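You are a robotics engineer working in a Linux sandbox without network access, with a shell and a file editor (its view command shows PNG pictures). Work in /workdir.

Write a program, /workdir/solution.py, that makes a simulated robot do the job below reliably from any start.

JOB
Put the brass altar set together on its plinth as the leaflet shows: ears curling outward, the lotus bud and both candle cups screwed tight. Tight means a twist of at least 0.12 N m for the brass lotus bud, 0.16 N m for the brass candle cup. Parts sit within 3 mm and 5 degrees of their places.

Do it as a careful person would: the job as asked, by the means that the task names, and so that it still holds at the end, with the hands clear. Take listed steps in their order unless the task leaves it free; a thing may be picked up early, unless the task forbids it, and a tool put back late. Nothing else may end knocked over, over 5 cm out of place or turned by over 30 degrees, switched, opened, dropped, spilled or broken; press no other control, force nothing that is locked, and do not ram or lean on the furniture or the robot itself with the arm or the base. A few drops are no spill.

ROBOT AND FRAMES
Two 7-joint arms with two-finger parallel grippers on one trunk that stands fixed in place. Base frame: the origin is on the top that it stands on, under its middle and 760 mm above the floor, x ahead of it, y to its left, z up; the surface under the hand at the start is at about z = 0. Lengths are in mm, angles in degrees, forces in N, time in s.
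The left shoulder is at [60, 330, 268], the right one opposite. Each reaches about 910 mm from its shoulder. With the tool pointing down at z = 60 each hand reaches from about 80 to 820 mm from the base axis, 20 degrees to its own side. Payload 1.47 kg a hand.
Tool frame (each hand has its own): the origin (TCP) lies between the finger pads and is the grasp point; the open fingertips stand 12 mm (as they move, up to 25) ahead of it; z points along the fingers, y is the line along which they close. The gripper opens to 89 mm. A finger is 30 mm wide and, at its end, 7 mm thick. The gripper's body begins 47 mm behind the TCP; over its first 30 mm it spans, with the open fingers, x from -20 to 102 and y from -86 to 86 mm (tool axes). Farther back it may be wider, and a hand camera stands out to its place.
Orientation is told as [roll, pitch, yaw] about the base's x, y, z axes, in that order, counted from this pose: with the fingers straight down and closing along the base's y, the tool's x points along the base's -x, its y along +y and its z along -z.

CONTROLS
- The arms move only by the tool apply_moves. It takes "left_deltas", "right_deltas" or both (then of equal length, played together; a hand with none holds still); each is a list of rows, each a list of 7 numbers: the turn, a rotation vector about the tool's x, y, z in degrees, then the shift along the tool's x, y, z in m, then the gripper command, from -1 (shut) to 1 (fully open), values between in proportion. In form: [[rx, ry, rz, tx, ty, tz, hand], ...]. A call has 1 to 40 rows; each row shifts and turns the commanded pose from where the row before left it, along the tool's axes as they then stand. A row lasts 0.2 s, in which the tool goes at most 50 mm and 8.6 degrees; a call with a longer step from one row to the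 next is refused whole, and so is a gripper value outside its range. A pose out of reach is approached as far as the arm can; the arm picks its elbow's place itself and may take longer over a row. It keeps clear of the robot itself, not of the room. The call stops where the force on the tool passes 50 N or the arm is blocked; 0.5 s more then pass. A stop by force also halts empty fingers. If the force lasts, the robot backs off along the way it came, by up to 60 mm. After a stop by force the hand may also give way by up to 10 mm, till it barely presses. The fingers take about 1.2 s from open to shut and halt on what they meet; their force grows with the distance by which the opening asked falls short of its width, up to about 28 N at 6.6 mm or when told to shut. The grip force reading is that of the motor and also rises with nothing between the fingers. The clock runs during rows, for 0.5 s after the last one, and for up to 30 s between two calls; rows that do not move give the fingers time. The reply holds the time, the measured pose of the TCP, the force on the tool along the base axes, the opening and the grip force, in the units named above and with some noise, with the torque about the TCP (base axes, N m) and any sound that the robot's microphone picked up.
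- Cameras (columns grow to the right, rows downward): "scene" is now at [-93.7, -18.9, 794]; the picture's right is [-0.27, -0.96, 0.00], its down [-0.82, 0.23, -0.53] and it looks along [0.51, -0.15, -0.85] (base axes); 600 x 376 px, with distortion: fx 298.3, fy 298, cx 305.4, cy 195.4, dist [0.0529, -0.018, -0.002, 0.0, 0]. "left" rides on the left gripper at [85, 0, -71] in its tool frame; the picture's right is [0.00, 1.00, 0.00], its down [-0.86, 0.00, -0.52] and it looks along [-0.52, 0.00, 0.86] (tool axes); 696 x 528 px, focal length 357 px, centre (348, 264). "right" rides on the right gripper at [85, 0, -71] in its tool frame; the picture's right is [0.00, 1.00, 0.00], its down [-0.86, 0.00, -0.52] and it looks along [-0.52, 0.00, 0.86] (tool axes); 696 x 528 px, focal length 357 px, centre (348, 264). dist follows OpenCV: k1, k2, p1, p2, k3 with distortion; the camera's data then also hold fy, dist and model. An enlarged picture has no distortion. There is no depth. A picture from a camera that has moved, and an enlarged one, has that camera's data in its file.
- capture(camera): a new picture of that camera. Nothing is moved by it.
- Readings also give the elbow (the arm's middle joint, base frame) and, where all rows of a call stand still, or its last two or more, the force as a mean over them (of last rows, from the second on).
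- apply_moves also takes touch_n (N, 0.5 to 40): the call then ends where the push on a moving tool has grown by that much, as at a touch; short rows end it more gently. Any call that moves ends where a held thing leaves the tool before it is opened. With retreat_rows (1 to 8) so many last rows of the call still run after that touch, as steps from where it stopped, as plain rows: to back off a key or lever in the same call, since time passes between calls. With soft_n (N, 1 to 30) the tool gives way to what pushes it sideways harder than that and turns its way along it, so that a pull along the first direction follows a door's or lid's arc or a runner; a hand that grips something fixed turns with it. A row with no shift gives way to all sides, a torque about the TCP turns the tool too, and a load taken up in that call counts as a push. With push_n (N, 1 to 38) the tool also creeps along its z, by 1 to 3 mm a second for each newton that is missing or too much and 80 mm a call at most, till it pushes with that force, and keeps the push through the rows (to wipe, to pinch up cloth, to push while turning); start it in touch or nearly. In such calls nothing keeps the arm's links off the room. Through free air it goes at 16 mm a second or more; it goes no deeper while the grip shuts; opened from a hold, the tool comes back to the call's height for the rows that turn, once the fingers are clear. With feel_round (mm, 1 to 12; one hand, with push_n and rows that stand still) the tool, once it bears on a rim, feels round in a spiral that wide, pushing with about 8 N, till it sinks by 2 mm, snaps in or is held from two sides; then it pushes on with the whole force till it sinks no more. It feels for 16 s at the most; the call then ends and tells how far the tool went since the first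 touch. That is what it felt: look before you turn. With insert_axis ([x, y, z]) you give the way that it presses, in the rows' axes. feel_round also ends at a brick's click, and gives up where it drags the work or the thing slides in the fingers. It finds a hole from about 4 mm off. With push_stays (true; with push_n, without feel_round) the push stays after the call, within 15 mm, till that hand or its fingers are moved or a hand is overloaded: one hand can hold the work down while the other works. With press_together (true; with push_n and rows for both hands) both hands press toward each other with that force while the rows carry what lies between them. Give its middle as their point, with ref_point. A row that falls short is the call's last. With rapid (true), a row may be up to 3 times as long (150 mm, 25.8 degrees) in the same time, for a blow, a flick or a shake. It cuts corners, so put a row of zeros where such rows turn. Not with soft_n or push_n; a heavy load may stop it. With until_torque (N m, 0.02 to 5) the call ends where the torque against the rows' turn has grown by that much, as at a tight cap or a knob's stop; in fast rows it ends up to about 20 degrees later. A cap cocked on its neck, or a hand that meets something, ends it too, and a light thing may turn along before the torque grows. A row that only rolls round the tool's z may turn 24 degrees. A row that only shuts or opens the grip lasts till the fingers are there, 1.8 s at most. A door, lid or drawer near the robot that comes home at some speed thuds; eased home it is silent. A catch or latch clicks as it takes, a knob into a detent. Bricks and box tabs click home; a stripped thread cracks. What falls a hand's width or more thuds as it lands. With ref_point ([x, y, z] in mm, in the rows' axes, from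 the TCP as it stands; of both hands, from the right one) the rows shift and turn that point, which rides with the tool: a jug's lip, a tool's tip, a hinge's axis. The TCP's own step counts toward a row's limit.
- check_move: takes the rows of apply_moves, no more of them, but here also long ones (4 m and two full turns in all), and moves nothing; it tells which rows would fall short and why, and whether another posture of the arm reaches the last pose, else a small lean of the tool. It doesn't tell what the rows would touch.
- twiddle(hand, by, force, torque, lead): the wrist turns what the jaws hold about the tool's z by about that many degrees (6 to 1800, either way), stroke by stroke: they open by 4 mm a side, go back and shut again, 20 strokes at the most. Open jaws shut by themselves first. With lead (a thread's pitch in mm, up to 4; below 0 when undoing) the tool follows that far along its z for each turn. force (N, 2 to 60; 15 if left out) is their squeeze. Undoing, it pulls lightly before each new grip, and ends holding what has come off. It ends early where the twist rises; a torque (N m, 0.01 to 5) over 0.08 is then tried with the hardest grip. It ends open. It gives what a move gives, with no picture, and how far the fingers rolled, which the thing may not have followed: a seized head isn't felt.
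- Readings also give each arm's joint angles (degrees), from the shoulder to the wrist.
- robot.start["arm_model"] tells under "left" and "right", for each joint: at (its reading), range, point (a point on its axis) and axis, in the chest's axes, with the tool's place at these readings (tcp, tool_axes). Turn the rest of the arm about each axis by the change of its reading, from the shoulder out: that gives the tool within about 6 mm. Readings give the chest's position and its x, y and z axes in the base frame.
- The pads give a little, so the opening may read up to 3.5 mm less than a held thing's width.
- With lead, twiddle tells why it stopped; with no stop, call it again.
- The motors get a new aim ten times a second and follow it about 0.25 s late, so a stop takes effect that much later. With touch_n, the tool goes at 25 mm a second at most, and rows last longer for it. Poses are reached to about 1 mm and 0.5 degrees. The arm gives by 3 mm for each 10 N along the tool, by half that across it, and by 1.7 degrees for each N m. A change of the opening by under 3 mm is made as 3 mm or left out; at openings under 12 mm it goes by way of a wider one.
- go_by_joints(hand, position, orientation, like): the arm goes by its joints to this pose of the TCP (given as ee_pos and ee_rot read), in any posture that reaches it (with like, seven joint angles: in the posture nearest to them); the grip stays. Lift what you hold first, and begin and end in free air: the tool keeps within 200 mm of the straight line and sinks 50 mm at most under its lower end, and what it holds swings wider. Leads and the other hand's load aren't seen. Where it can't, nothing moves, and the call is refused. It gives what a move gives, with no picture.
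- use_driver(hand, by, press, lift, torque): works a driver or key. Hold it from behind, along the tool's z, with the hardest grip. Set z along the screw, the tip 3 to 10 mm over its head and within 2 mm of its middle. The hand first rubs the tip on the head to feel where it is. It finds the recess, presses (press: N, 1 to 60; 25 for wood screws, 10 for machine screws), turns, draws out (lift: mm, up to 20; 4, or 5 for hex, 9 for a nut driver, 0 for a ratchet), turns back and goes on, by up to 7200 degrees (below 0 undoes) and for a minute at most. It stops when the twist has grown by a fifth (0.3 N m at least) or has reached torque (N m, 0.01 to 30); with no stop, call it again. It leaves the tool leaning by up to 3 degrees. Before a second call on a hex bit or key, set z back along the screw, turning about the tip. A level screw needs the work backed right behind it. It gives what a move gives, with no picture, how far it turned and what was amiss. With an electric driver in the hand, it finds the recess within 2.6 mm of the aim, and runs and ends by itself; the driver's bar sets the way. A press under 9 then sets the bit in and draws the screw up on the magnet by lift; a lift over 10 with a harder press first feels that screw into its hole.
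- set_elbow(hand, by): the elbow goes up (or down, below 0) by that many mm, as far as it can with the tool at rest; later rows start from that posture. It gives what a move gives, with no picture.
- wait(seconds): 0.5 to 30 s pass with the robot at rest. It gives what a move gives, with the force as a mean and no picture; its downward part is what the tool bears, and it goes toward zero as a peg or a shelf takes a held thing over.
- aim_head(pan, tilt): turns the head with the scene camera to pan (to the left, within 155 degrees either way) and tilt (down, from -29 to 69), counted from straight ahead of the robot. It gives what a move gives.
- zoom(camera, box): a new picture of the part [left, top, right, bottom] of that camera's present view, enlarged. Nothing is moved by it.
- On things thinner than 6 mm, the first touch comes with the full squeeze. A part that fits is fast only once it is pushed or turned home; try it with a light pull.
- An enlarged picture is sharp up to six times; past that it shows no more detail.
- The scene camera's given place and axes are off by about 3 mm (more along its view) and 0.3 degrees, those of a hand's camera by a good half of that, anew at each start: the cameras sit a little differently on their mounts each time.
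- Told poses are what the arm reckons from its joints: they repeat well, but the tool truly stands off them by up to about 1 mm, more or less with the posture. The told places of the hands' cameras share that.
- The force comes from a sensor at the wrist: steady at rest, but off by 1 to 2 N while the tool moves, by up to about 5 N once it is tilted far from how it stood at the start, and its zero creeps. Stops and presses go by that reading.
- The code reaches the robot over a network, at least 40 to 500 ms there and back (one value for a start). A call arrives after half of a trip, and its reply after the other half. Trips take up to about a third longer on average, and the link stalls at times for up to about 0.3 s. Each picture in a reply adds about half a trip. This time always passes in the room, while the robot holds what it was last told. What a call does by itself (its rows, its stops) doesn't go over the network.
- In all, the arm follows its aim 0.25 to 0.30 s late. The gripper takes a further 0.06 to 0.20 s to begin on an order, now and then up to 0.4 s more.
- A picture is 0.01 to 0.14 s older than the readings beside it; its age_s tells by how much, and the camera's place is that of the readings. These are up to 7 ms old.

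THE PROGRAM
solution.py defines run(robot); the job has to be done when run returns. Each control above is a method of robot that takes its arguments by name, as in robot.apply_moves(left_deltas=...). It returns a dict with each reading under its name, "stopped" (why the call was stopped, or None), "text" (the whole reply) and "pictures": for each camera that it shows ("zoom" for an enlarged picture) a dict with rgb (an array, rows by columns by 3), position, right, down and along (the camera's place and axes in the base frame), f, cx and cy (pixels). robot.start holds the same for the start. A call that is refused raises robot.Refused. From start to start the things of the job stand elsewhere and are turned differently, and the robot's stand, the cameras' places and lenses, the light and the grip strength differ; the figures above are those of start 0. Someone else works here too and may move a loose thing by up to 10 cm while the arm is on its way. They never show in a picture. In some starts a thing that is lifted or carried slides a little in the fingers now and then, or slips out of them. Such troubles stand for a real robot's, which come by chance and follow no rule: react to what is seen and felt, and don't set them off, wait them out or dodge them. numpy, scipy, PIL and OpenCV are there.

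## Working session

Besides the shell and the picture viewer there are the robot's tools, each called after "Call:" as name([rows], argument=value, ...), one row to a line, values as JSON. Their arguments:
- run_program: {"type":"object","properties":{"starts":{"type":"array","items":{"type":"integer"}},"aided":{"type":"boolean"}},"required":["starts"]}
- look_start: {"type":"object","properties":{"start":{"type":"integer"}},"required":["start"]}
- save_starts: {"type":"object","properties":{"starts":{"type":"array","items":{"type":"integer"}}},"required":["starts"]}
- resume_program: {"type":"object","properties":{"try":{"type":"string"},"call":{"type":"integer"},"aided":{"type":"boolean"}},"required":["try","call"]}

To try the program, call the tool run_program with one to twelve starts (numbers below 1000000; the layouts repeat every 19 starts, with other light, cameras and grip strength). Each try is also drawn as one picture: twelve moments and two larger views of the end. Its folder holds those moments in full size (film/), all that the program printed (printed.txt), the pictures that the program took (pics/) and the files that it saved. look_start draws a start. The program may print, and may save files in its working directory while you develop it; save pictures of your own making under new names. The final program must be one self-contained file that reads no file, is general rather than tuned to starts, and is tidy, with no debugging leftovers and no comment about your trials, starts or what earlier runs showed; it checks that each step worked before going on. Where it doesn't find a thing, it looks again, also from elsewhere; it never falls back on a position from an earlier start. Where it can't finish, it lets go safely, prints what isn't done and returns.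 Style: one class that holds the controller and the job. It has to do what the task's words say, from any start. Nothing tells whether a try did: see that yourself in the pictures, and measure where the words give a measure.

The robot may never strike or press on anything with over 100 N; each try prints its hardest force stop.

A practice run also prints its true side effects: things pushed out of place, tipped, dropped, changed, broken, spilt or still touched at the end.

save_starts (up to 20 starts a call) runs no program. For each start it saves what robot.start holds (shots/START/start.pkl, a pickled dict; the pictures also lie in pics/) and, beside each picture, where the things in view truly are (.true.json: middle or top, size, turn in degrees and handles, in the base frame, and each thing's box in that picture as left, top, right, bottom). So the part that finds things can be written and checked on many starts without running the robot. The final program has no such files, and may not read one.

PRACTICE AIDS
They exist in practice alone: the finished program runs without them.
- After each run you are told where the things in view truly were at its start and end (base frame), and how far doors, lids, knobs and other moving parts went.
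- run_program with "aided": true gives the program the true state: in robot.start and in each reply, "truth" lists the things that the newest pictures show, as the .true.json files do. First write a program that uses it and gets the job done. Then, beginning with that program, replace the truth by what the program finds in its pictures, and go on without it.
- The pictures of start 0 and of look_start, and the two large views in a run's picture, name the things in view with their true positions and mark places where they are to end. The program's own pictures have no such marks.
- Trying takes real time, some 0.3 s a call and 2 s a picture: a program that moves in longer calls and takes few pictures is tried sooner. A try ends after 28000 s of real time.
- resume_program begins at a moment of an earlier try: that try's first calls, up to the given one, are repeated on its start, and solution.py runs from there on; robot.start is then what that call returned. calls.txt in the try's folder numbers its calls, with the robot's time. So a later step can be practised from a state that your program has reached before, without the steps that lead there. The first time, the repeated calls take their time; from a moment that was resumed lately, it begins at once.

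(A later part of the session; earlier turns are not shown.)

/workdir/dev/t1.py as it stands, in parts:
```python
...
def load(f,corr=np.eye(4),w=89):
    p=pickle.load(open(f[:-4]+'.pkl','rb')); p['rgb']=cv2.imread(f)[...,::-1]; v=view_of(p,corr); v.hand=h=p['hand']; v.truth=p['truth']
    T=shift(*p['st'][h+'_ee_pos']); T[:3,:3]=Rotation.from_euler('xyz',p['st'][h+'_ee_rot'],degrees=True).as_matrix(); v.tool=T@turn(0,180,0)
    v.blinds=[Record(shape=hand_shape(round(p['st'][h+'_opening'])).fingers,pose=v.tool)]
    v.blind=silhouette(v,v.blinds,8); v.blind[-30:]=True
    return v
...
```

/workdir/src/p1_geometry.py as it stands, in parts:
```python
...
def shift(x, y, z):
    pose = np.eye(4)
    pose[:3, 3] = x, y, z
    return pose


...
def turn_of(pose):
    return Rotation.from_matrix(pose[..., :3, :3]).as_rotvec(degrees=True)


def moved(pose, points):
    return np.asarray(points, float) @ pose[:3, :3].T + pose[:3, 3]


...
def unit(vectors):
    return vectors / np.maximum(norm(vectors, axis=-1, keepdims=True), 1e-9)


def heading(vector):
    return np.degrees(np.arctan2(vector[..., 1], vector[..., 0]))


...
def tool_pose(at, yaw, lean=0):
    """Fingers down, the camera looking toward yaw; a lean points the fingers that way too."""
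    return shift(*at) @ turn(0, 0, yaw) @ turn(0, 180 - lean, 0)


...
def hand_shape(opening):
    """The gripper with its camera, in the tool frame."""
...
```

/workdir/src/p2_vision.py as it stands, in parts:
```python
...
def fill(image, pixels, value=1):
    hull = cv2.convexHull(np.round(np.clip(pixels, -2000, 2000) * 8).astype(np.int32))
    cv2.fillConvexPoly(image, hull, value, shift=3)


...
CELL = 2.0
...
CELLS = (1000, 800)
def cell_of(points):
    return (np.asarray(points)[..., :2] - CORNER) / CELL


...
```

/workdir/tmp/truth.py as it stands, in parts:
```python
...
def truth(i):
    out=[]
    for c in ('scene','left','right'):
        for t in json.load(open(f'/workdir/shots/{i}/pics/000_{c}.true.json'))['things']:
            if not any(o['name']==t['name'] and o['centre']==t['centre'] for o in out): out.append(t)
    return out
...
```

View /workdir/start0/pics/000_scene.png

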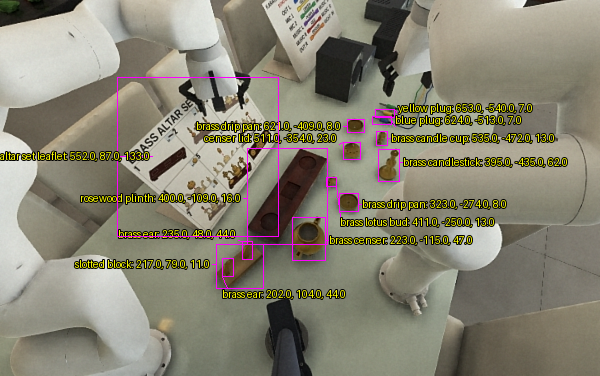

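View /workdir/tmp/leaf.png

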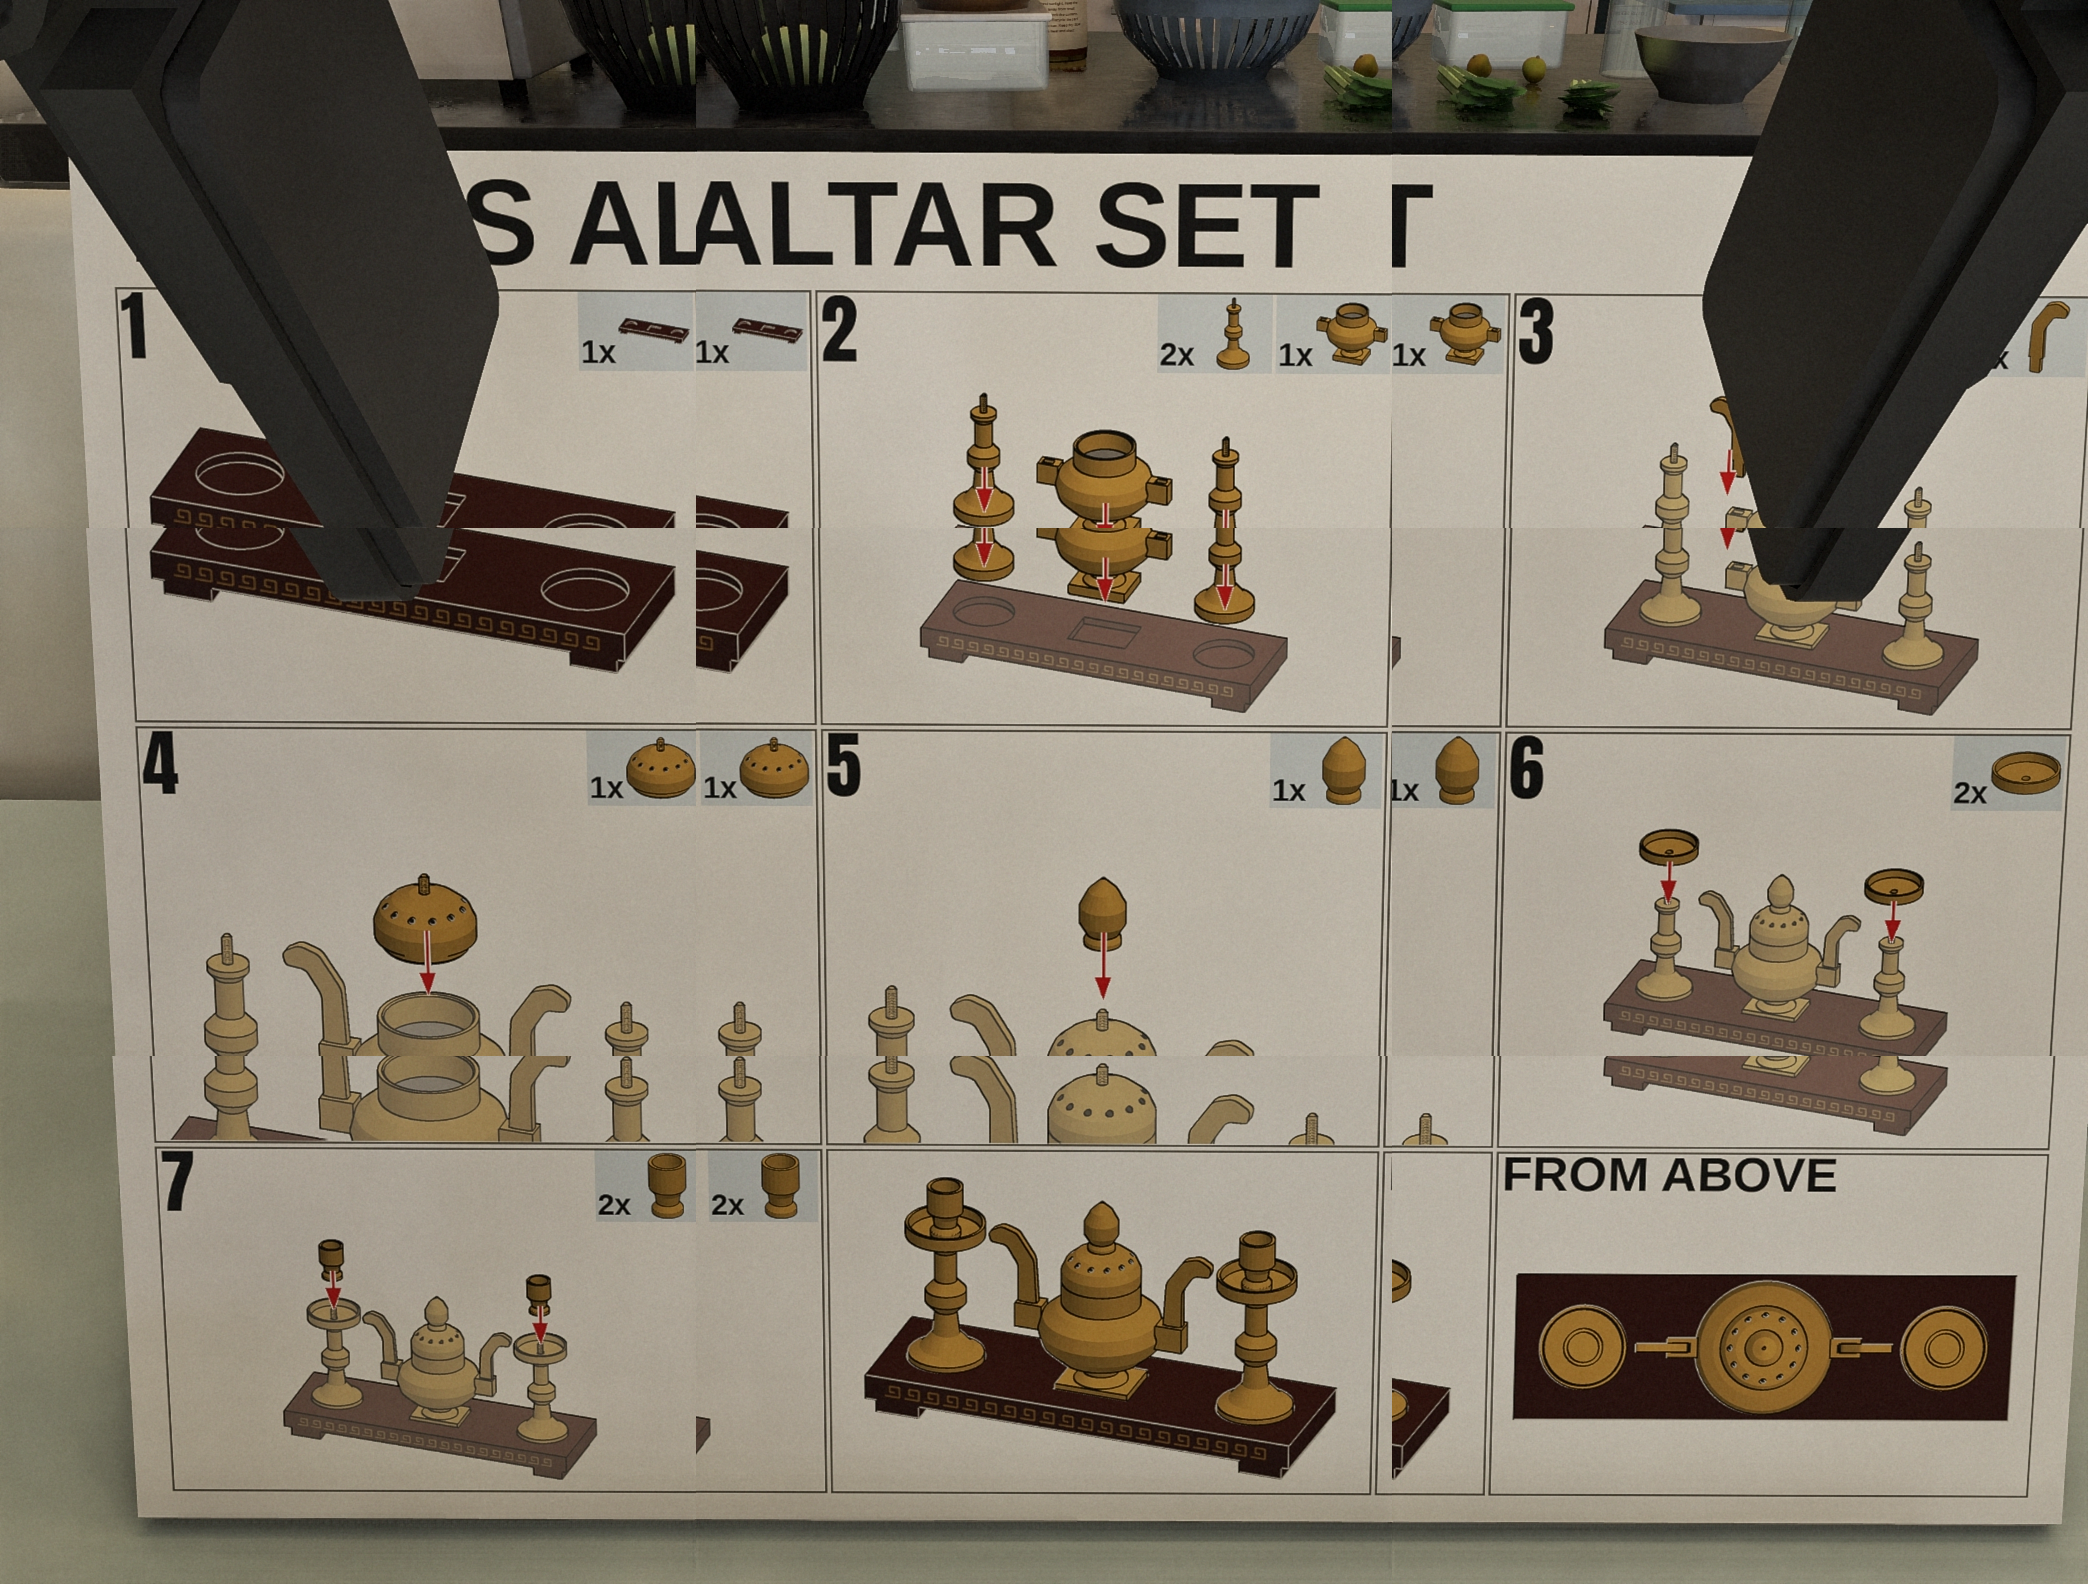

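```bash
cd /workdir; cat tmp/truth.py; ls shots; python3 - <<'E'
import pickle,glob,json
import numpy as np
s=pickle.load(open('shots/0/start.pkl','rb'))
print(s.keys()); print(json.dumps(s['arm_model'])); 
T=pickle.load(open('runs/012_start19/truth.pkl','rb'))
for t in T: print(t)
E
```

```text
import json,pickle,glob
import numpy as np
def truth(i):
    out=[]
    for c in ('scene','left','right'):
        for t in json.load(open(f'/workdir/shots/{i}/pics/000_{c}.true.json'))['things']:
            if not any(o['name']==t['name'] and o['centre']==t['centre'] for o in out): out.append(t)
    return out
if __name__=='__main__':
  for i in range(19):
    d=pickle.load(open(f'/workdir/shots/{i}/start.pkl','rb'))
    print('==',i,d['left_ee_pos'],d['right_ee_pos'],d['head pan, tilt'], d['pictures']['scene']['position'], d['arm_model']['left']['point'][0], d['chest position'])
    print('   ','; '.join(f"{t['name'].replace('brass ','')} {[int(v) for v in t['centre']]} y{t['yaw']:.0f}"+(f" t{t['tilt']}" if t['tilt'] else '') for t in sorted(truth(i),key=lambda t:t['name']) if 'plug' not in t['name']))
0
1
10
11
12
13
14
15
16
17
18
2
3
4
5
6
7
8
9
dict_keys(['stopped', 'text', 't', 'left_ee_pos', 'left_ee_rot', 'left_wrist_force', 'left_wrist_torque', 'left_opening', 'left_grasp_force', 'left_joint angles', 'left_elbow', 'right_ee_pos', 'right_ee_rot', 'right_wrist_force', 'right_wrist_torque', 'right_opening', 'right_grasp_force', 'right_joint angles', 'right_elbow', 'chest position', 'chest axes', 'head pan, tilt', 'pictures', 'arm_model'])
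{"left": {"at": [4.69, 26.39, 35.34, 82.27, -15.29, 76.22, -139.09], "range": [[-175.0, 175.0], [-116.0, 118.0], [-175.0, 175.0], [-3.0, 181.0], [-175.0, 175.0], [-95.0, 178.0], [-175.0, 175.0]], "point": [[60.0, 330.0, 0.0], [60.0, 330.0, 0.0], [189.8, 319.4, 262.5], [225.6, 285.9, 243.5], [504.0, 72.2, 234.2], [504.0, 72.2, 234.2], [561.4, 22.4, 137.2]], "axis": [[0.0, 0.0, -1.0], [0.0817, 0.9967, 0.0], [-0.4431, 0.0363, -0.8958], [0.5831, 0.7706, -0.2572], [-0.7343, 0.6354, 0.2389], [0.6541, 0.7564, -0.0011], [0.0013, 0.0004, 1.0]], "slides": [false, false, false, false, false, false, false], "tcp": [561.2, 22.4, -12.6], "tool_axes": [[-1.0, -0.001, 0.0013], [-0.001, 1.0, -0.0004], [-0.0013, -0.0004, -1.0]]}, "right": {"at": [-54.43, -28.5, 31.72, 120.98, 14.7, 84.02, 152.82], "range": [[-175.0, 175.0], [-116.0, 118.0], [-175.0, 175.0], [-3.0, 181.0], [-175.0, 175.0], [-95.0, 178.0], [-175.0, 175.0]], "point": [[60.0, -330.0, 0.0], [60.0, -330.0, 0.0], [-21.3, -216.3, 257.5], [24.0, -232.2, 278.8], [342.1, -375.6, 317.6], [342.1, -375.6, 317.6], [409.6, -410.5, 220.6]], "axis": [[0.0, 0.0, 1.0], [0.8134, 0.5818, 0.0], [-0.2776, 0.3881, 0.8788], [0.4231, 0.8707, -0.2508], [0.8824, -0.4589, -0.1045], [0.4615, 0.8871, 0.0015], [0.0005, 0.0015, -1.0]], "slides": [false, false, false, false, false, false, false], "tcp": [409.7, -410.3, 70.8], "tool_axes": [[-1.0, 0.0053, -0.0005], [0.0053, 1.0, 0.0015], [0.0005, 0.0015, -1.0]]}}
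{'name': 'rosewood plinth', 'centre': [400.0, -109.0, 16.0], 'size': [330.0, 100.0, 32.0], 'yaw': -43.0, 'tilt': 0, 'foot_top_z': [0.0, 32.0]}
{'name': 'brass censer', 'centre': [223.0, -115.0, 47.0], 'size': [129.0, 92.0, 93.0], 'yaw': 137.0, 'tilt': 0, 'foot_top_z': [0.0, 93.0]}
{'name': 'brass ear', 'centre': [202.0, 104.0, 44.0], 'size': [37.0, 6.0, 76.0], 'yaw': -60.0, 'tilt': 0, 'foot_top_z': [6.0, 82.0]}
{'name': 'brass ear', 'centre': [235.0, 48.0, 44.0], 'size': [37.0, 6.0, 76.0], 'yaw': -60.0, 'tilt': 0, 'foot_top_z': [6.0, 82.0]}
{'name': 'censer lid', 'centre': [511.0, -354.0, 23.0], 'size': [58.0, 58.0, 45.0], 'yaw': 173.0, 'tilt': 0, 'foot_top_z': [0.0, 45.0]}
{'name': 'brass drip pan', 'centre': [323.0, -274.0, 8.0], 'size': [59.0, 59.0, 15.0], 'yaw': 128.0, 'tilt': 0, 'foot_top_z': [0.0, 15.0]}
{'name': 'brass candlestick', 'centre': [395.0, -435.0, 62.0], 'size': [56.0, 56.0, 123.0], 'yaw': 143.0, 'tilt': 0, 'foot_top_z': [0.0, 123.0]}
{'name': 'brass drip pan', 'centre': [621.0, -409.0, 8.0], 'size': [59.0, 59.0, 15.0], 'yaw': -21.0, 'tilt': 0, 'foot_top_z': [0.0, 15.0]}
{'name': 'brass lotus bud', 'centre': [411.0, -250.0, 13.0], 'size': [25.0, 25.0, 39.0], 'yaw': 116.0, 'tilt': 90, 'foot_top_z': [0.0, 25.0]}
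{'name': 'brass candle cup', 'centre': [302.0, -445.0, 13.0], 'size': [26.0, 26.0, 40.0], 'yaw': -12.0, 'tilt': 83, 'foot_top_z': [-2.0, 28.0]}
{'name': 'brass candle cup', 'centre': [535.0, -472.0, 13.0], 'size': [26.0, 26.0, 40.0], 'yaw': 45.0, 'tilt': 83, 'foot_top_z': [-2.0, 28.0]}
{'name': 'slotted block', 'centre': [217.0, 79.0, 11.0], 'size': [120.0, 50.0, 22.0], 'yaw': -60.0, 'tilt': 0, 'foot_top_z': [0.0, 22.0]}
{'name': 'altar set leaflet', 'centre': [552.0, 87.0, 133.0], 'size': [420.0, 193.0, 265.0], 'yaw': -42.0, 'tilt': 0, 'foot_top_z': [0.0, 265.0]}
{'name': 'brass candlestick', 'centre': [199.0, -425.0, 62.0], 'size': [56.0, 56.0, 123.0], 'yaw': 145.0, 'tilt': 0, 'foot_top_z': [0.0, 123.0]}
```

```bash
cd /workdir; python3 - <<'E'
import pickle,glob,json
import numpy as np
for d in sorted(glob.glob('runs/01[23]_*')):
    T=pickle.load(open(d+'/truth.pkl','rb'))
    n=int(d.split('start')[1])
    print(n,n%19,'; '.join(f"{t['name'].replace('brass ','').replace('candle','').replace('rosewood ','').replace('altar set ','').replace('slotted ','').replace('drip ','').replace('lotus ','').replace('censer lid','lid')} {int(t['centre'][0])},{int(t['centre'][1])}"+(f" y{t['yaw']:.0f}" if any(k in t['name'] for k in('plinth','block','leaflet','brass censer')) else '')+(f" t{t['tilt']}" if t['tilt'] else '') for t in sorted(T,key=lambda t:t['name']) if 'plug' not in t['name'] and 'ear' not in t['name']))
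E
python3 dev/t1.py runs/012_start19 runs/012_start21 runs/012_start22 runs/012_start23 runs/012_start24 runs/012_start26 runs/012_start27 runs/012_start28
```

```text
19 0 leaflet 552,87 y-42;  cup 302,-445 t83;  cup 535,-472 t83; stick 395,-435; stick 199,-425; censer 223,-115 y137; pan 323,-274; pan 621,-409; bud 411,-250 t90; lid 511,-354; plinth 400,-109 y-43; block 217,79 y-60
21 2 leaflet 539,79 y-52;  cup 415,-374 t83;  cup 455,-434 t83; stick 214,-64; stick 296,-417; censer 348,-235 y-40; pan 498,-309; pan 566,-418; bud 342,-358 t90; lid 256,-286; plinth 400,-102 y-45; block 152,68 y-27
22 3 leaflet 439,-15 y-43;  cup 317,-318 t83;  cup 417,-566 t83; stick 200,-371; stick 114,-428; censer 193,-211 y-50; pan 430,-385; pan 469,-486; bud 253,-431 t90; lid 88,-95; left party speaker 711,-506; plinth 305,-165 y-48; block 131,23 y-61
23 4 leaflet 510,134 y-69;  cup 573,-405 t83;  cup 261,-461 t83; stick 174,66; stick 238,-359; censer 269,-131 y-43; pan 358,-294; pan 420,-380; bud 467,-306 t90; lid 198,-268; left party speaker 762,-427; plinth 371,-68 y-50; block 217,161 y-50
24 5 leaflet 647,15 y-111;  cup 182,-299 t83;  cup 252,-378 t83; stick 298,-140; stick 47,-103; censer 295,19 y-88; pan 321,-270; pan 306,-462; bud 135,-190 t90; lid 160,-55; left party speaker 424,-592; microphone receiver 416,-752; plinth 410,-63 y-96; block 389,209 y-62
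25 6 leaflet 162,-662 y141;  cup 417,-280 t83;  cup 174,-133 t83; stick 344,-319; stick 415,-145; censer 442,-409 y132; pan 279,-228; pan 131,-237; bud 494,-192 t90; lid 513,-347; plinth 347,-500 y132; block 541,-657 y160
26 7 leaflet 537,85 y-44;  cup 423,-294 t83;  cup 517,-460 t83; stick 347,-345; stick 233,-427; censer 281,-159 y-47; pan 525,-267; pan 454,-412; bud 386,-206 t90; lid 248,-297; plinth 383,-79 y-47; block 107,76 y-20
27 8 leaflet 532,13 y-52;  cup 265,-301 t83;  cup 400,-441 t83; stick 423,-335; stick 324,-379; censer 295,-211 y-53; pan 513,-301; pan 520,-398; bud 201,-445 t90; lid 200,-316; left party speaker 769,-477; plinth 385,-112 y-51; block 182,57 y-72
28 9 leaflet 518,62 y-54;  cup 299,-460 t83;  cup 463,-375 t83; stick 431,-303; stick 336,-372; censer 310,-189 y-47; pan 526,-270; pan 557,-397; bud 150,-18 t90; lid 206,-329; plinth 392,-89 y-49; block 238,110 y-58
29 10 leaflet 462,41 y-31;  cup 195,-435 t83;  cup 526,-538 t83; stick 492,-396; stick 364,-376; censer 289,-262 y-44; pan 536,-317; pan 581,-463; bud 156,-129 t90; lid 262,-551; plinth 370,-159 y-39; block 165,25 y-36
30 11 leaflet 505,97 y-33;  cup 221,-413 t83;  cup 565,-340 t83; stick 486,-279; stick 420,-340; censer 339,-208 y-41; pan 573,-242; pan 660,-359; bud 415,-431 t90; lid 191,-140; plinth 405,-87 y-38; block 147,35 y-40
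32 13 leaflet 410,24 y-38;  cup 333,-386 t83;  cup 588,-456 t83; stick 74,-119; stick 332,-521; censer 251,-278 y-41; pan 473,-347; pan 486,-473; bud 193,-490 t90; lid 250,-439; plinth 333,-173 y-40; block 141,7 y-44
34 15 leaflet 469,39 y-35;  cup 233,-322 t83;  cup 600,-485 t83; stick 344,-315; stick 289,-385; censer 167,-166 y139; pan 447,-370; pan 550,-395; bud 332,-480 t90; lid 199,-467; left party speaker 760,-447; plinth 328,-140 y-43; block 141,54 y-29
37 18 leaflet 232,-644 y140;  cup 407,-134 t83;  cup 245,-126 t83; stick 544,-468; stick 550,-162; censer 427,-376 y141; pan 209,-313; pan 183,-204; bud 485,-261 t90; lid 288,-223; plinth 352,-479 y136
39 1 leaflet 474,64 y-37;  cup 311,-438 t83;  cup 584,-373 t83; stick 230,-359; stick 322,-281; censer 250,-184 y-38; pan 507,-275; pan 501,-442; bud 155,-122 t90; lid 395,-362; plinth 362,-110 y-40; block 157,57 y-36
43 5 leaflet 647,15 y-111;  cup 182,-299 t83;  cup 252,-378 t83; stick 298,-140; stick 47,-103; censer 295,19 y-88; pan 321,-270; pan 306,-462; bud 135,-190 t90; lid 160,-55; left party speaker 424,-592; microphone receiver 416,-752; plinth 410,-63 y-96; block 389,209 y-62
44 6 leaflet 162,-662 y141;  cup 417,-280 t83;  cup 174,-133 t83; stick 344,-319; stick 415,-145; censer 442,-409 y132; pan 279,-228; pan 131,-237; bud 494,-192 t90; lid 513,-347; plinth 347,-500 y132; block 541,-657 y160
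19 13 14s pli1 blo1 ear0 ear0 cen2 can2 lid1 pan1 pan1 can2 cup1 bud1 cup2
21 13 13s pli1 blo0 ear1 ear0 cen1 lid2 pan2 pan1 can2 can1 cup2 cup2 bud2
22 13 13s pli1 blo1 ear2 ear1 cen2 can1 can1 pan2 lid1 pan1 bud2 cup2 cup2
23 13 13s pli1 blo1 ear2 ear1 cen2 can1 lid3 can2 pan3 pan2 cup1 bud1 cup3
24 13 12s pli1 blo3 ear3 ear3 cen2 can2 pan1 can2 lid1 pan0 cup1 cup0 bud1
26 13 14s pli1 blo3 ear2 ear3 cen2 can2 lid1 pan1 pan2 can2 cup2 bud1 cup1
27 13 15s pli1 blo1 ear1 ear1 cen2 pan16!!censer lid0.0 pan1 pan2 can1 can2 bud2 cup2 cup1
28 13 14s pli1 blo2 ear2 ear2 cen1 pan15!!censer lid0.0 pan2 pan1 can2 can1 bud4!!brass candle cup90.0 bud2 cup1
```

View /workdir/tmp/a.png

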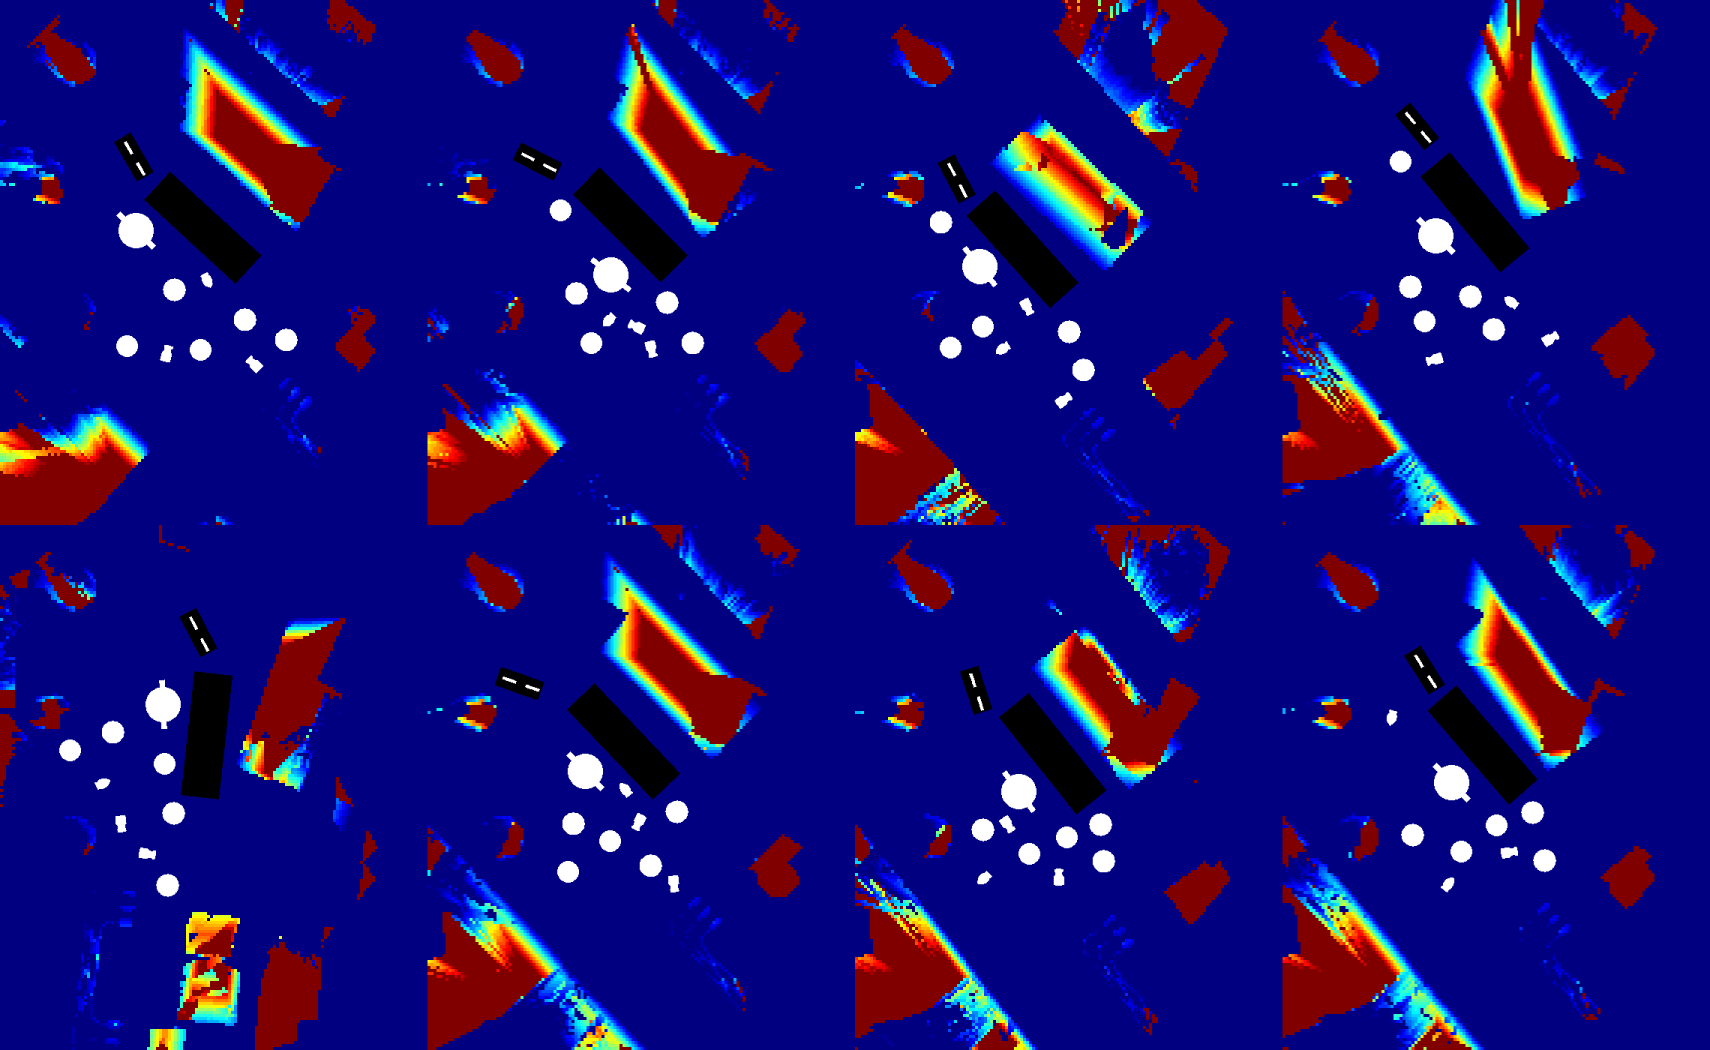

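```bash
cd /workdir; wc -l runs/0{05,06,07,08,09,10,11}*/printed.txt; cut -c1-260 runs/011_start0/printed.txt | sed -e 's/ q=\[[^]]*\]//' | tail -45; ls runs/011_start0 | head -30; tail -5 runs/011_start0/calls.txt | cut -c1-200
```

```text
   46 runs/005_start0/printed.txt
   19 runs/006_start0/printed.txt
   37 runs/007_start0/printed.txt
   51 runs/008_start0/printed.txt
   18 runs/009_start0/printed.txt
   66 runs/010_start0/printed.txt
   36 runs/011_start0/printed.txt
  273 total
[grip] t=604.3 r p=[399.6, -110.3, 167.8] r=[-0.4, 0.5, -115.9] F=[0.7, 0.1, 0.1] T=[-0.01, 0.11, -0.01] w=35.6 g=0.1 stop=None ['stops so far: 1']
[elbow] t=605.8 r p=[399.7, -109.8, 168.3] r=[-0.4, 0.4, -115.9] F=[0.6, 0.2, -0.1] T=[-0.04, 0.09, 0.0] w=35.6 g=0.0 stop=None ['stops so far: 1']
[41.1, -277.9, 561.0]
[dz] t=607.2 r p=[398.9, -109.8, 268.5] r=[-0.1, 0.2, -115.9] F=[0.6, 0.0, -0.3] T=[0.0, 0.1, -0.01] w=35.6 g=0.1 stop=None ['stops so far: 1']
[jump] t=610.9 r p=[400.9, -109.0, 279.9] r=[-0.3, 0.1, 137.0] F=[0.8, 0.1, 0.2] T=[-0.03, 0.13, -0.02] w=35.6 g=0.1 stop=None ['stops so far: 1']
[go] t=612.7 r p=[399.3, -110.7, 180.7] r=[0.3, -0.1, 137.1] F=[0.8, 0.0, 0.1] T=[-0.01, 0.14, -0.01] w=35.6 g=0.1 stop=None ['stops so far: 1']
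[grip] t=613.8 r p=[399.3, -110.5, 180.8] r=[0.3, 0.0, 137.1] F=[0.8, 0.3, 0.2] T=[-0.06, 0.13, 0.0] w=35.6 g=0.1 stop=None ['stops so far: 1']
[grip] t=619.0 r p=[399.4, -110.4, 181.1] r=[-0.1, 0.2, 2.8] F=[0.4, 0.5, 0.2] T=[0.02, 0.08, 0.01] w=24.8 g=27.8 stop=None ['stops so far: 1']
[run] t=625.9 r p=[400.0, -110.4, 180.9] r=[0.1, 0.2, 62.7] F=[1.3, -1.6, 0.8] T=[-0.06, 0.14, 0.02] w=24.8 g=28.1 stop=None ['stops so far: 1']
   truth b_run0 [('od plinth', [401.0, -109.0, 16.0], -43.0, 0), ('censer', [401.0, -109.0, 72.0], 137.0, 0), (' lid', [400.0, -108.0, 134.0], 151.0, 1), ('lotus bud', [401.0, -107.0, 165.0], -172.0, 1)]
[grip] t=627.7 r p=[399.9, -110.5, 180.8] r=[0.1, 0.1, 62.7] F=[0.8, -0.1, 0.1] T=[0.0, 0.13, 0.0] w=35.6 g=0.1 stop=None ['stops so far: 1']
[grip] t=633.8 r p=[399.7, -110.9, 180.9] r=[-0.2, 0.2, 1.4] F=[1.0, 1.6, 0.0] T=[-0.01, 0.15, 0.0] w=24.8 g=27.3 stop=None ['stops so far: 1']
[run] t=641.4 r p=[399.5, -111.3, 180.2] r=[0.2, 0.4, 61.4] F=[0.9, -0.6, 0.4] T=[0.06, 0.16, 0.0] w=24.5 g=27.8 stop=None ['stops so far: 1']
   truth b_run1 [('od plinth', [401.0, -109.0, 16.0], -43.0, 0), ('censer', [400.0, -109.0, 72.0], 136.0, 0), (' lid', [400.0, -110.0, 134.0], -131.0, 0), ('lotus bud', [400.0, -110.0, 165.0], -105.0, 0)]
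[grip] t=643.2 r p=[399.5, -111.3, 180.7] r=[0.3, 0.4, 61.5] F=[0.6, -0.1, 0.1] T=[0.01, 0.11, 0.0] w=36.0 g=0.2 stop=None ['stops so far: 1']
[grip] t=648.7 r p=[399.5, -111.0, 180.4] r=[-0.2, -0.2, -98.6] F=[1.6, 0.5, 0.3] T=[0.01, 0.09, 0.01] w=24.8 g=27.6 stop=None ['stops so far: 1']
[push8] t=651.1 r p=[399.6, -110.9, 180.3] r=[-0.1, -0.1, -98.6] F=[-0.1, -1.0, 7.1] T=[-0.02, 0.15, 0.03] w=24.8 g=27.4 stop=None ['stops so far: 1']
[turn8] t=653.1 r p=[400.6, -110.0, 180.1] r=[0.0, 0.2, -104.3] F=[0.6, 0.8, 7.5] T=[-0.1, 0.05, 0.07] w=24.8 g=27.9 stop=None ['stops so far: 1']
[turn8] t=655.2 r p=[401.0, -109.9, 180.0] r=[0.0, 0.1, -110.5] F=[-0.3, -0.7, 8.6] T=[-0.01, 0.04, 0.06] w=24.8 g=28.1 stop=None ['stops so far: 1']
[turn8] t=657.2 r p=[400.9, -109.8, 179.9] r=[0.0, 0.0, -116.5] F=[0.3, 0.6, 7.8] T=[0.09, 0.2, 0.08] w=24.8 g=28.0 stop=None ['stops so far: 1']
   truth p8_2 [('od plinth', [401.0, -109.0, 16.0], -43.0, 0), ('censer', [401.0, -109.0, 72.0], 136.0, 0), (' lid', [401.0, -108.0, 134.0], -148.0, 0), ('lotus bud', [401.0, -108.0, 165.0], -123.0, 0)]
[push12] t=660.0 r p=[401.0, -109.8, 179.9] r=[0.1, 0.0, -116.6] F=[-1.0, -0.5, 11.7] T=[0.06, 0.25, 0.04] w=24.8 g=27.6 stop=None ['stops so far: 1']
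[turn12] t=662.2 r p=[401.1, -109.5, 179.9] r=[0.2, 0.2, -122.3] F=[0.8, -0.2, 11.0] T=[0.03, 0.22, 0.11] w=24.8 g=27.9 stop=None ['stops so far: 1']
[turn12] t=664.3 r p=[401.2, -109.2, 179.8] r=[0.0, 0.2, -128.1] F=[0.3, -0.5, 11.3] T=[0.0, 0.13, 0.12] w=24.8 g=28.2 stop=None ['stops so far: 1']
[turn12] t=666.3 r p=[401.3, -109.3, 179.7] r=[0.0, 0.0, -133.9] F=[-2.2, -0.8, 13.8] T=[-0.01, 0.12, 0.18] w=24.8 g=28.4 stop=None ['stops so far: 1']
   truth p12_2 [('od plinth', [401.0, -109.0, 16.0], -43.0, 0), ('censer', [401.0, -109.0, 72.0], 136.0, 0), (' lid', [401.0, -108.0, 134.0], -161.0, 0), ('lotus bud', [401.0, -108.0, 165.0], -139.0, 0)]
[push15] t=669.1 r p=[401.4, -109.2, 179.7] r=[-0.1, 0.0, -134.0] F=[-3.0, -1.2, 15.8] T=[-0.05, 0.17, 0.14] w=24.8 g=28.0 stop=None ['stops so far: 1']
[turn15] t=671.1 r p=[401.1, -109.4, 179.3] r=[-0.1, 0.2, -140.2] F=[-2.4, -1.4, 13.5] T=[-0.05, 0.14, 0.17] w=24.8 g=27.8 stop=None ['stops so far: 1']
[turn15] t=673.3 r p=[401.1, -109.3, 179.0] r=[0.1, 0.4, -146.4] F=[-1.4, -1.7, 14.6] T=[0.05, 0.1, 0.19] w=24.8 g=28.1 stop=None ['stops so far: 1']
[turn15] t=675.4 r p=[401.4, -109.2, 178.3] r=[0.0, 0.3, -152.2] F=[-1.2, -1.3, 14.8] T=[-0.08, 0.09, 0.17] w=24.8 g=27.6 stop=None ['stops so far: 1']
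   truth p15_2 [('od plinth', [401.0, -109.0, 16.0], -43.0, 0), ('censer', [401.0, -109.0, 72.0], 136.0, 0), (' lid', [401.0, -108.0, 134.0], -171.0, 0), ('lotus bud', [401.0, -108.0, 165.0], -154.0, 0)]
[push18] t=678.2 r p=[401.5, -109.1, 178.2] r=[0.0, 0.3, -152.3] F=[-2.9, -2.3, 18.6] T=[-0.09, 0.14, 0.13] w=24.8 g=27.7 stop=None ['stops so far: 1']
[turn18] t=680.2 r p=[401.5, -109.2, 177.2] r=[0.0, 0.4, -158.0] F=[-0.8, -0.4, 15.7] T=[0.02, 0.13, 0.19] w=24.8 g=28.2 stop=None ['stops so far: 1']
[turn18] t=682.2 r p=[402.1, -108.9, 175.6] r=[-0.2, 0.3, -164.4] F=[-0.9, -0.6, 16.1] T=[0.0, 0.16, 0.1] w=24.5 g=28.1 stop=None ['stops so far: 1']
[turn18] t=684.2 r p=[402.1, -109.1, 174.2] r=[-0.2, 0.7, -170.2] F=[-1.3, -0.3, 16.0] T=[-0.03, 0.09, 0.19] w=23.9 g=28.3 stop=None ['stops so far: 1']
   truth p18_2 [('od plinth', [401.0, -109.0, 16.0], -43.0, 0), ('censer', [401.0, -109.0, 72.0], 136.0, 0), (' lid', [401.0, -108.0, 134.0], -172.0, 0), ('lotus bud', [401.0, -108.0, 165.0], -156.0, 0)]
b_run0.pkl
b_run0.png
b_run1.pkl
b_run1.png
calls.txt
film
film.png
p12_2.pkl
p12_2.png
p15_2.pkl
p15_2.png
p18_2.pkl
p18_2.png
p8_2.pkl
p8_2.png
pics
printed.txt
solution.py
253 678.2 s apply_moves
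254 680.2 s apply_moves
255 682.2 s apply_moves
256 684.2 s apply_moves
257 684.5 s zoom
```

```bash
cd /workdir; grep -h -i "twid\|rolled\|feel\|sank\|sunk" runs/00[5-9]*/printed.txt runs/01[01]*/printed.txt | sed -e 's/ q=\[[^]]*\]//' -e 's/ r=\[[^]]*\]//' | cut -c1-420 | head -24
```

```text
[feel] t=43.8 r p=[488.3, -191.2, 136.8] F=[2.0, 0.0, 3.7] T=[-0.1, -0.05, 0.02] w=23.6 g=28.4 stop=None ['the right tool went since the first touch: [-0.9, -1.0, -1.0]']
[feel] t=87.2 r p=[488.8, -192.9, 155.0] F=[0.5, 2.1, 5.0] T=[0.08, 0.0, -0.01] w=58.0 g=27.3 stop=None ['the right tool went since the first touch: [0.6, -1.4, -0.8]']
[feel] t=160.5 r p=[489.5, -191.0, 185.7] F=[-0.4, 0.2, 1.2] T=[-0.05, 0.02, 0.0] w=25.9 g=28.4 stop=stopped in row 3 (right hand): it sank and bears again, or is held from two sides; the commanded pose is now the measured one ['the right tool went since the first touch: [1.8, 0.5, -9.2]', 'stopped in row 3 (right hand): it sank and bears again, or is held from two sides; the commanded pose is now the measured one']
[twiddle] t=211.7 r p=[489.8, -191.8, 182.8] F=[0.3, -0.2, 0.1] T=[0.03, 0.06, 0.0] w=39.2 g=0.0 stop=None ['fingers rolled: 720.0', 'strokes: 5']
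[twiddle] t=263.5 r p=[489.9, -191.5, 181.7] F=[0.4, 0.1, 0.6] T=[-0.01, 0.06, 0.0] w=39.2 g=0.0 stop=None ['fingers rolled: 720.0', 'strokes: 5']
[twiddle] t=315.3 r p=[489.8, -191.0, 181.4] F=[0.2, 0.2, 0.2] T=[-0.03, 0.03, 0.0] w=38.9 g=0.1 stop=None ['fingers rolled: 720.0', 'strokes: 5']
['stopped', 'text', 't', 'left_ee_pos', 'left_ee_rot', 'left_wrist_force', 'left_mean force', 'left_wrist_torque', 'left_opening', 'left_grasp_force', 'left_joint angles', 'left_elbow', 'right_ee_pos', 'right_ee_rot', 'right_wrist_force', 'right_mean force', 'right_wrist_torque', 'right_opening', 'right_grasp_force', 'right_joint angles', 'right_elbow', 'chest position', 'chest axes', 'head pan, tilt', 'fingers rolle
[feel] t=472.8 r p=[399.2, -110.1, 186.1] F=[1.5, 2.0, 3.1] T=[-0.02, -0.06, 0.0] w=24.5 g=27.4 stop=None ['the right tool went since the first touch: [-1.2, -1.2, -0.1]']
```

```bash
cd /workdir; cat > src/p3_motion.py <<'E'


# ---------------------------------------------------------------- reach and clearance

MARGINS = (2, 7, 14, 26)


def arm_of(model, chest):
    home = shift(*np.add(model['tcp'], chest))
    home[:3, :3] = Rotation.from_matrix(np.transpose(model['tool_axes'])).as_matrix()
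    low, high = np.transpose(model['range'])
    low[[3, 5]] = 28, 5  # elbow and wrist stay short of straight
    return Record(at=np.array(model['at']), low=low, high=high, home=home,
                  points=np.add(model['point'], chest), axes=unit(np.array(model['axis'])))


def forward(arm, joints):
    """For rows of joint angles: the tool's poses, and the place and axis of each joint."""
    poses, points, axes = np.tile(np.eye(4), (len(joints), 1, 1)), [], []
    for point, axis, angles in zip(arm.points, arm.axes, (joints - arm.at).T):
        points.append(poses[:, :3, :3] @ point + poses[:, :3, 3])
        axes.append(poses[:, :3, :3] @ axis)
        step = np.tile(np.eye(4), (len(joints), 1, 1))
        step[:, :3, :3] = Rotation.from_rotvec(angles[:, None] * axis, degrees=True).as_matrix()
        step[:, :3, 3] = point - step[:, :3, :3] @ point
        poses = poses @ step
    return poses, np.stack(points, 1), np.stack(axes, 1)


def solve(arm, poses):
    """Joint angles with the elbow up for tool poses, and whether each pose is met."""
    poses = np.asarray(poses)
    joints = np.tile([0.0, 0, 0, 100, 0, 80, 0], (len(poses), 1))
    joints[:, 0] = heading(poses[:, :3, 3] - arm.points[0]) * arm.axes[0, 2]
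    roll = inv(forward(arm, joints)[0]) @ poses
    joints[:, 6] = heading(roll[:, :2, 0] + roll[:, 1::-1, 1] * (1, -1)) * (arm.axes[6] @ arm.home[:3, 2])
    for _ in range(16):
        reached, points, axes = forward(arm, joints)
        miss = np.c_[(poses - reached)[:, :3, 3] / 300, np.radians(turn_of(poses @ inv(reached)))]
        slopes = np.dstack([np.cross(axes, reached[:, None, :3, 3] - points) / 300, axes])
        slopes[:, 2] = 0
        damped = slopes.transpose(0, 2, 1) @ slopes + 1e-4 * np.eye(6)
        step = np.degrees(slopes @ np.linalg.solve(damped, miss[..., None]))[..., 0]
        joints += step / np.maximum(1, abs(step).max(1, keepdims=True) / 20)
    joints[:, 6] = (joints[:, 6] + 180) % 360 - 180
    return joints, norm(miss, axis=1) < 0.002


def strain(arm, poses):
    """A cost that grows toward the joints' limits; infinite out of reach."""
    joints, met = solve(arm, poses)
    room = np.minimum(joints - arm.low, arm.high - joints)
    return np.where(met & (room.min(1) > 5), (np.maximum(35 - room, 0) ** 2).sum(1) / 100, np.inf)


def relief(heights, things):
    """Maps of how high things stand, widened by each of the margins."""
    known = np.zeros(CELLS, np.float32)
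    pieces = [moved(thing.pose, piece) for thing in things for piece in thing.shape.pieces]
    for piece in sorted(pieces, key=lambda p: p[:, 2].max()):
        fill(known, cell_of(piece), piece[:, 2].max())
    known = np.maximum(known, heights)
    discs = [cv2.getStructuringElement(cv2.MORPH_ELLIPSE, (int(margin / CELL) * 2 - 1,) * 2) for margin in MARGINS]
    return [cv2.dilate(known + np.float32(margin / 2) * (known > 0), disc) for margin, disc in zip(MARGINS, discs)]


def swept(poses, points):
    """Points that ride with the tool, at each of its poses."""
    poses = np.asarray(poses, np.float32)
    return points.astype(np.float32) @ poses[:, :3, :3].transpose(0, 2, 1) + poses[:, None, :3, 3]


def intrusion(maps, points):
    """For each map and each row of points, how deep the deepest lies under the map."""
    column, row = np.moveaxis(np.clip(cell_of(points) + 0.5, 0, np.array(CELLS[::-1]) - 1).astype(int), -1, 0)
    return np.array([(heights[row, column] - points[..., 2]).max(-1) for heights in maps])


def crowding(maps, posts, points):
    """A cost that grows as rows of points come near things or the robot's own posts."""
    depths = intrusion(maps, points)
    cost = (30, 10, 4, 1.5) @ (depths > 0) + 5 * np.maximum(depths[0], 0)
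    for at, radius, height in posts:
        gap = np.where(points[..., 2] < height, norm(points[..., :2] - at, axis=-1), np.inf).min(-1) - radius
        cost += np.where(gap < 8, np.inf, np.maximum(50 - gap, 0) / 3)
    return np.where(points[..., 2].min(-1) < 0.5, np.inf, cost)
E
python3 - <<'E'
import sys; sys.path.insert(0,'/workdir/dev')
from t1 import *
exec(open('/workdir/src/p3_motion.py').read())
s=pickle.load(open('/workdir/shots/0/start.pkl','rb'))
print(len(hand_shape(40).skin))
for h in ('left','right'):
    a=arm_of(s['arm_model'][h],s['chest position'])
    P=[tool_pose((400,-100,100),y,l) for y in range(0,360,30) for l in (-65,-45,0,40)]
    t=time.time(); q,m=solve(a,P); print(time.time()-t); print(np.c_[q,m,strain(a,P)].round()[::5])
a=arm_of(s['arm_model']['right'],s['chest position'])
for z in (25,50,105,200,330):
    rr=np.arange(80,800,10); c=strain(a,[tool_pose((60+r,-330,z),180) for r in rr]); print(z,rr[np.isfinite(c)][[0,-1]])
E
```

```text
1591
0.008617401123046875
[[ 137.   22.    0.   98.  -93.  142.  -73.    1.    0.]
 [ 121.   96.    0.   17. -130.  134. -117.    0.   inf]
 [  85.   33.    0.   20.  -35.  145.  -80.    0.   inf]
 [  61.  136.    0.   93.   -1. -121.   28.    0.   inf]
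 [  51.   36.    0.   21.    3.  151.  -13.    0.   inf]
 [  45.   42.    0.   21.    2.  153.  -43.    0.   inf]
 [  23.   34.    0.   20.   26.  149.   33.    0.   inf]
 [  48.   72.    0.   20.   -3.  119. -126.    0.   inf]
 [  47. -123.    0.  169.   40.   23.  143.    0.   inf]
 [  -6. -208.    0.  149.   25.   97. -150.    0.   inf]]
0.008413553237915039
[[ -70.  -47.    0.   89.   65.  106.   86.    0.   inf]
 [-107.   65.    0.   94.   63.  145.   26.    0.   inf]
 [  -2.   51.    0.   20.   13.  151.  -90.    0.   inf]
 [  26.   58.    0.   20.   -4.  128. -141.    0.   inf]
 [  41.   35.    0.   21.    9.  150.  -35.    0.   inf]
 [  40.   38.    0.   20.    3.  145.  -21.    0.   inf]
 [  91.   50.    0.   23.  -53.  135. -170.    0.   inf]
 [ 181. -163.    0.  264.  -59.  125.  146.    0.   inf]
 [  91.   88.    0.   31.   26.  140.   76.    0.   inf]
 [ -26. -164.    0.   74.   -4.  135.  175.    1.   inf]]Traceback (most recent call last):
  File "<stdin>", line 12, in <module>
IndexError: index 0 is out of bounds for axis 0 with size 0
```

```bash
cd /workdir; python3 - <<'E'
import sys; sys.path.insert(0,'/workdir/dev')
from t1 import *
exec(open('/workdir/src/p3_motion.py').read().replace("        slopes[:, 2] = 0","        slopes[:, 2] = 0; print(joints[0],miss[0])"))
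s=pickle.load(open('/workdir/shots/0/start.pkl','rb'))
a=arm_of(s['arm_model']['right'],s['chest position'])
print(forward(a,a.at[None])[0])
print(tool_pose((400,-100,100),180,0))
solve(a,[tool_pose((400,-100,100),180,0)])
import scipy; print(np.__version__,scipy.__version__)
E
```

```text
[[[1. 0. 0. 0.]
  [0. 1. 0. 0.]
  [0. 0. 1. 0.]
  [0. 0. 0. 1.]]]
[[   1.   -0.   -0.  400.]
 [  -0.   -1.    0. -100.]
 [  -0.    0.   -1.  100.]
 [   0.    0.    0.    1.]]
[  34.11    0.      0.    100.      0.     80.   -177.85] [ 1.7  -0.55  0.36 -3.02 -0.87  0.  ]
[  42.04    9.62    0.     80.     -8.96   93.24 -168.36] [ 1.58 -0.57  0.38 -2.87 -0.78 -0.04]
[  47.83   20.94    0.     60.    -14.86  105.76 -164.42] [ 1.52 -0.57  0.38 -2.77 -0.72 -0.05]
[  51.52   32.66    0.     40.    -19.13  116.96 -164.13] [ 1.51 -0.57  0.39 -2.7  -0.69 -0.05]
[  53.42   44.11    0.     20.    -22.37  126.71 -166.33] [ 1.51 -0.56  0.39 -2.68 -0.67 -0.04]
[  53.16   33.14    0.     40.    -20.38  118.47 -162.51] [ 1.53 -0.55  0.41 -2.67 -0.67 -0.04]
[  54.99   44.67    0.     20.    -23.71  128.12 -165.  ] [ 1.54 -0.55  0.42 -2.65 -0.65 -0.03]
[  54.67   33.69    0.     40.    -21.45  119.95 -160.91] [ 1.56 -0.54  0.43 -2.65 -0.64 -0.02]
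[  56.44   45.29    0.     20.    -24.87  129.52 -163.67] [ 1.57 -0.53  0.44 -2.62 -0.63 -0.02]
[  56.07   34.3     0.     40.    -22.35  121.42 -159.34] [ 1.59 -0.52  0.45 -2.62 -0.62 -0.01]
[  57.76   45.96    0.     20.    -25.86  130.91 -162.34] [ 1.6  -0.52  0.45 -2.59 -0.6  -0.  ]
[  57.34   34.96    0.     40.    -23.08  122.86 -157.79] [ 1.62 -0.51  0.47 -2.59 -0.59  0.  ]
[  58.96   46.67    0.     20.    -26.69  132.28 -161.02] [ 1.63 -0.51  0.47 -2.57 -0.58  0.01]
[  58.5    35.66    0.     40.    -23.66  124.28 -156.25] [ 1.65 -0.5   0.48 -2.57 -0.57  0.01]
[  60.05   47.41    0.     20.    -27.37  133.64 -159.69] [ 1.66 -0.49  0.49 -2.54 -0.56  0.02]
[  59.55   36.39    0.     40.    -24.1   125.68 -154.74] [ 1.68 -0.49  0.5  -2.54 -0.55  0.03]
2.3.5 1.16.1
```

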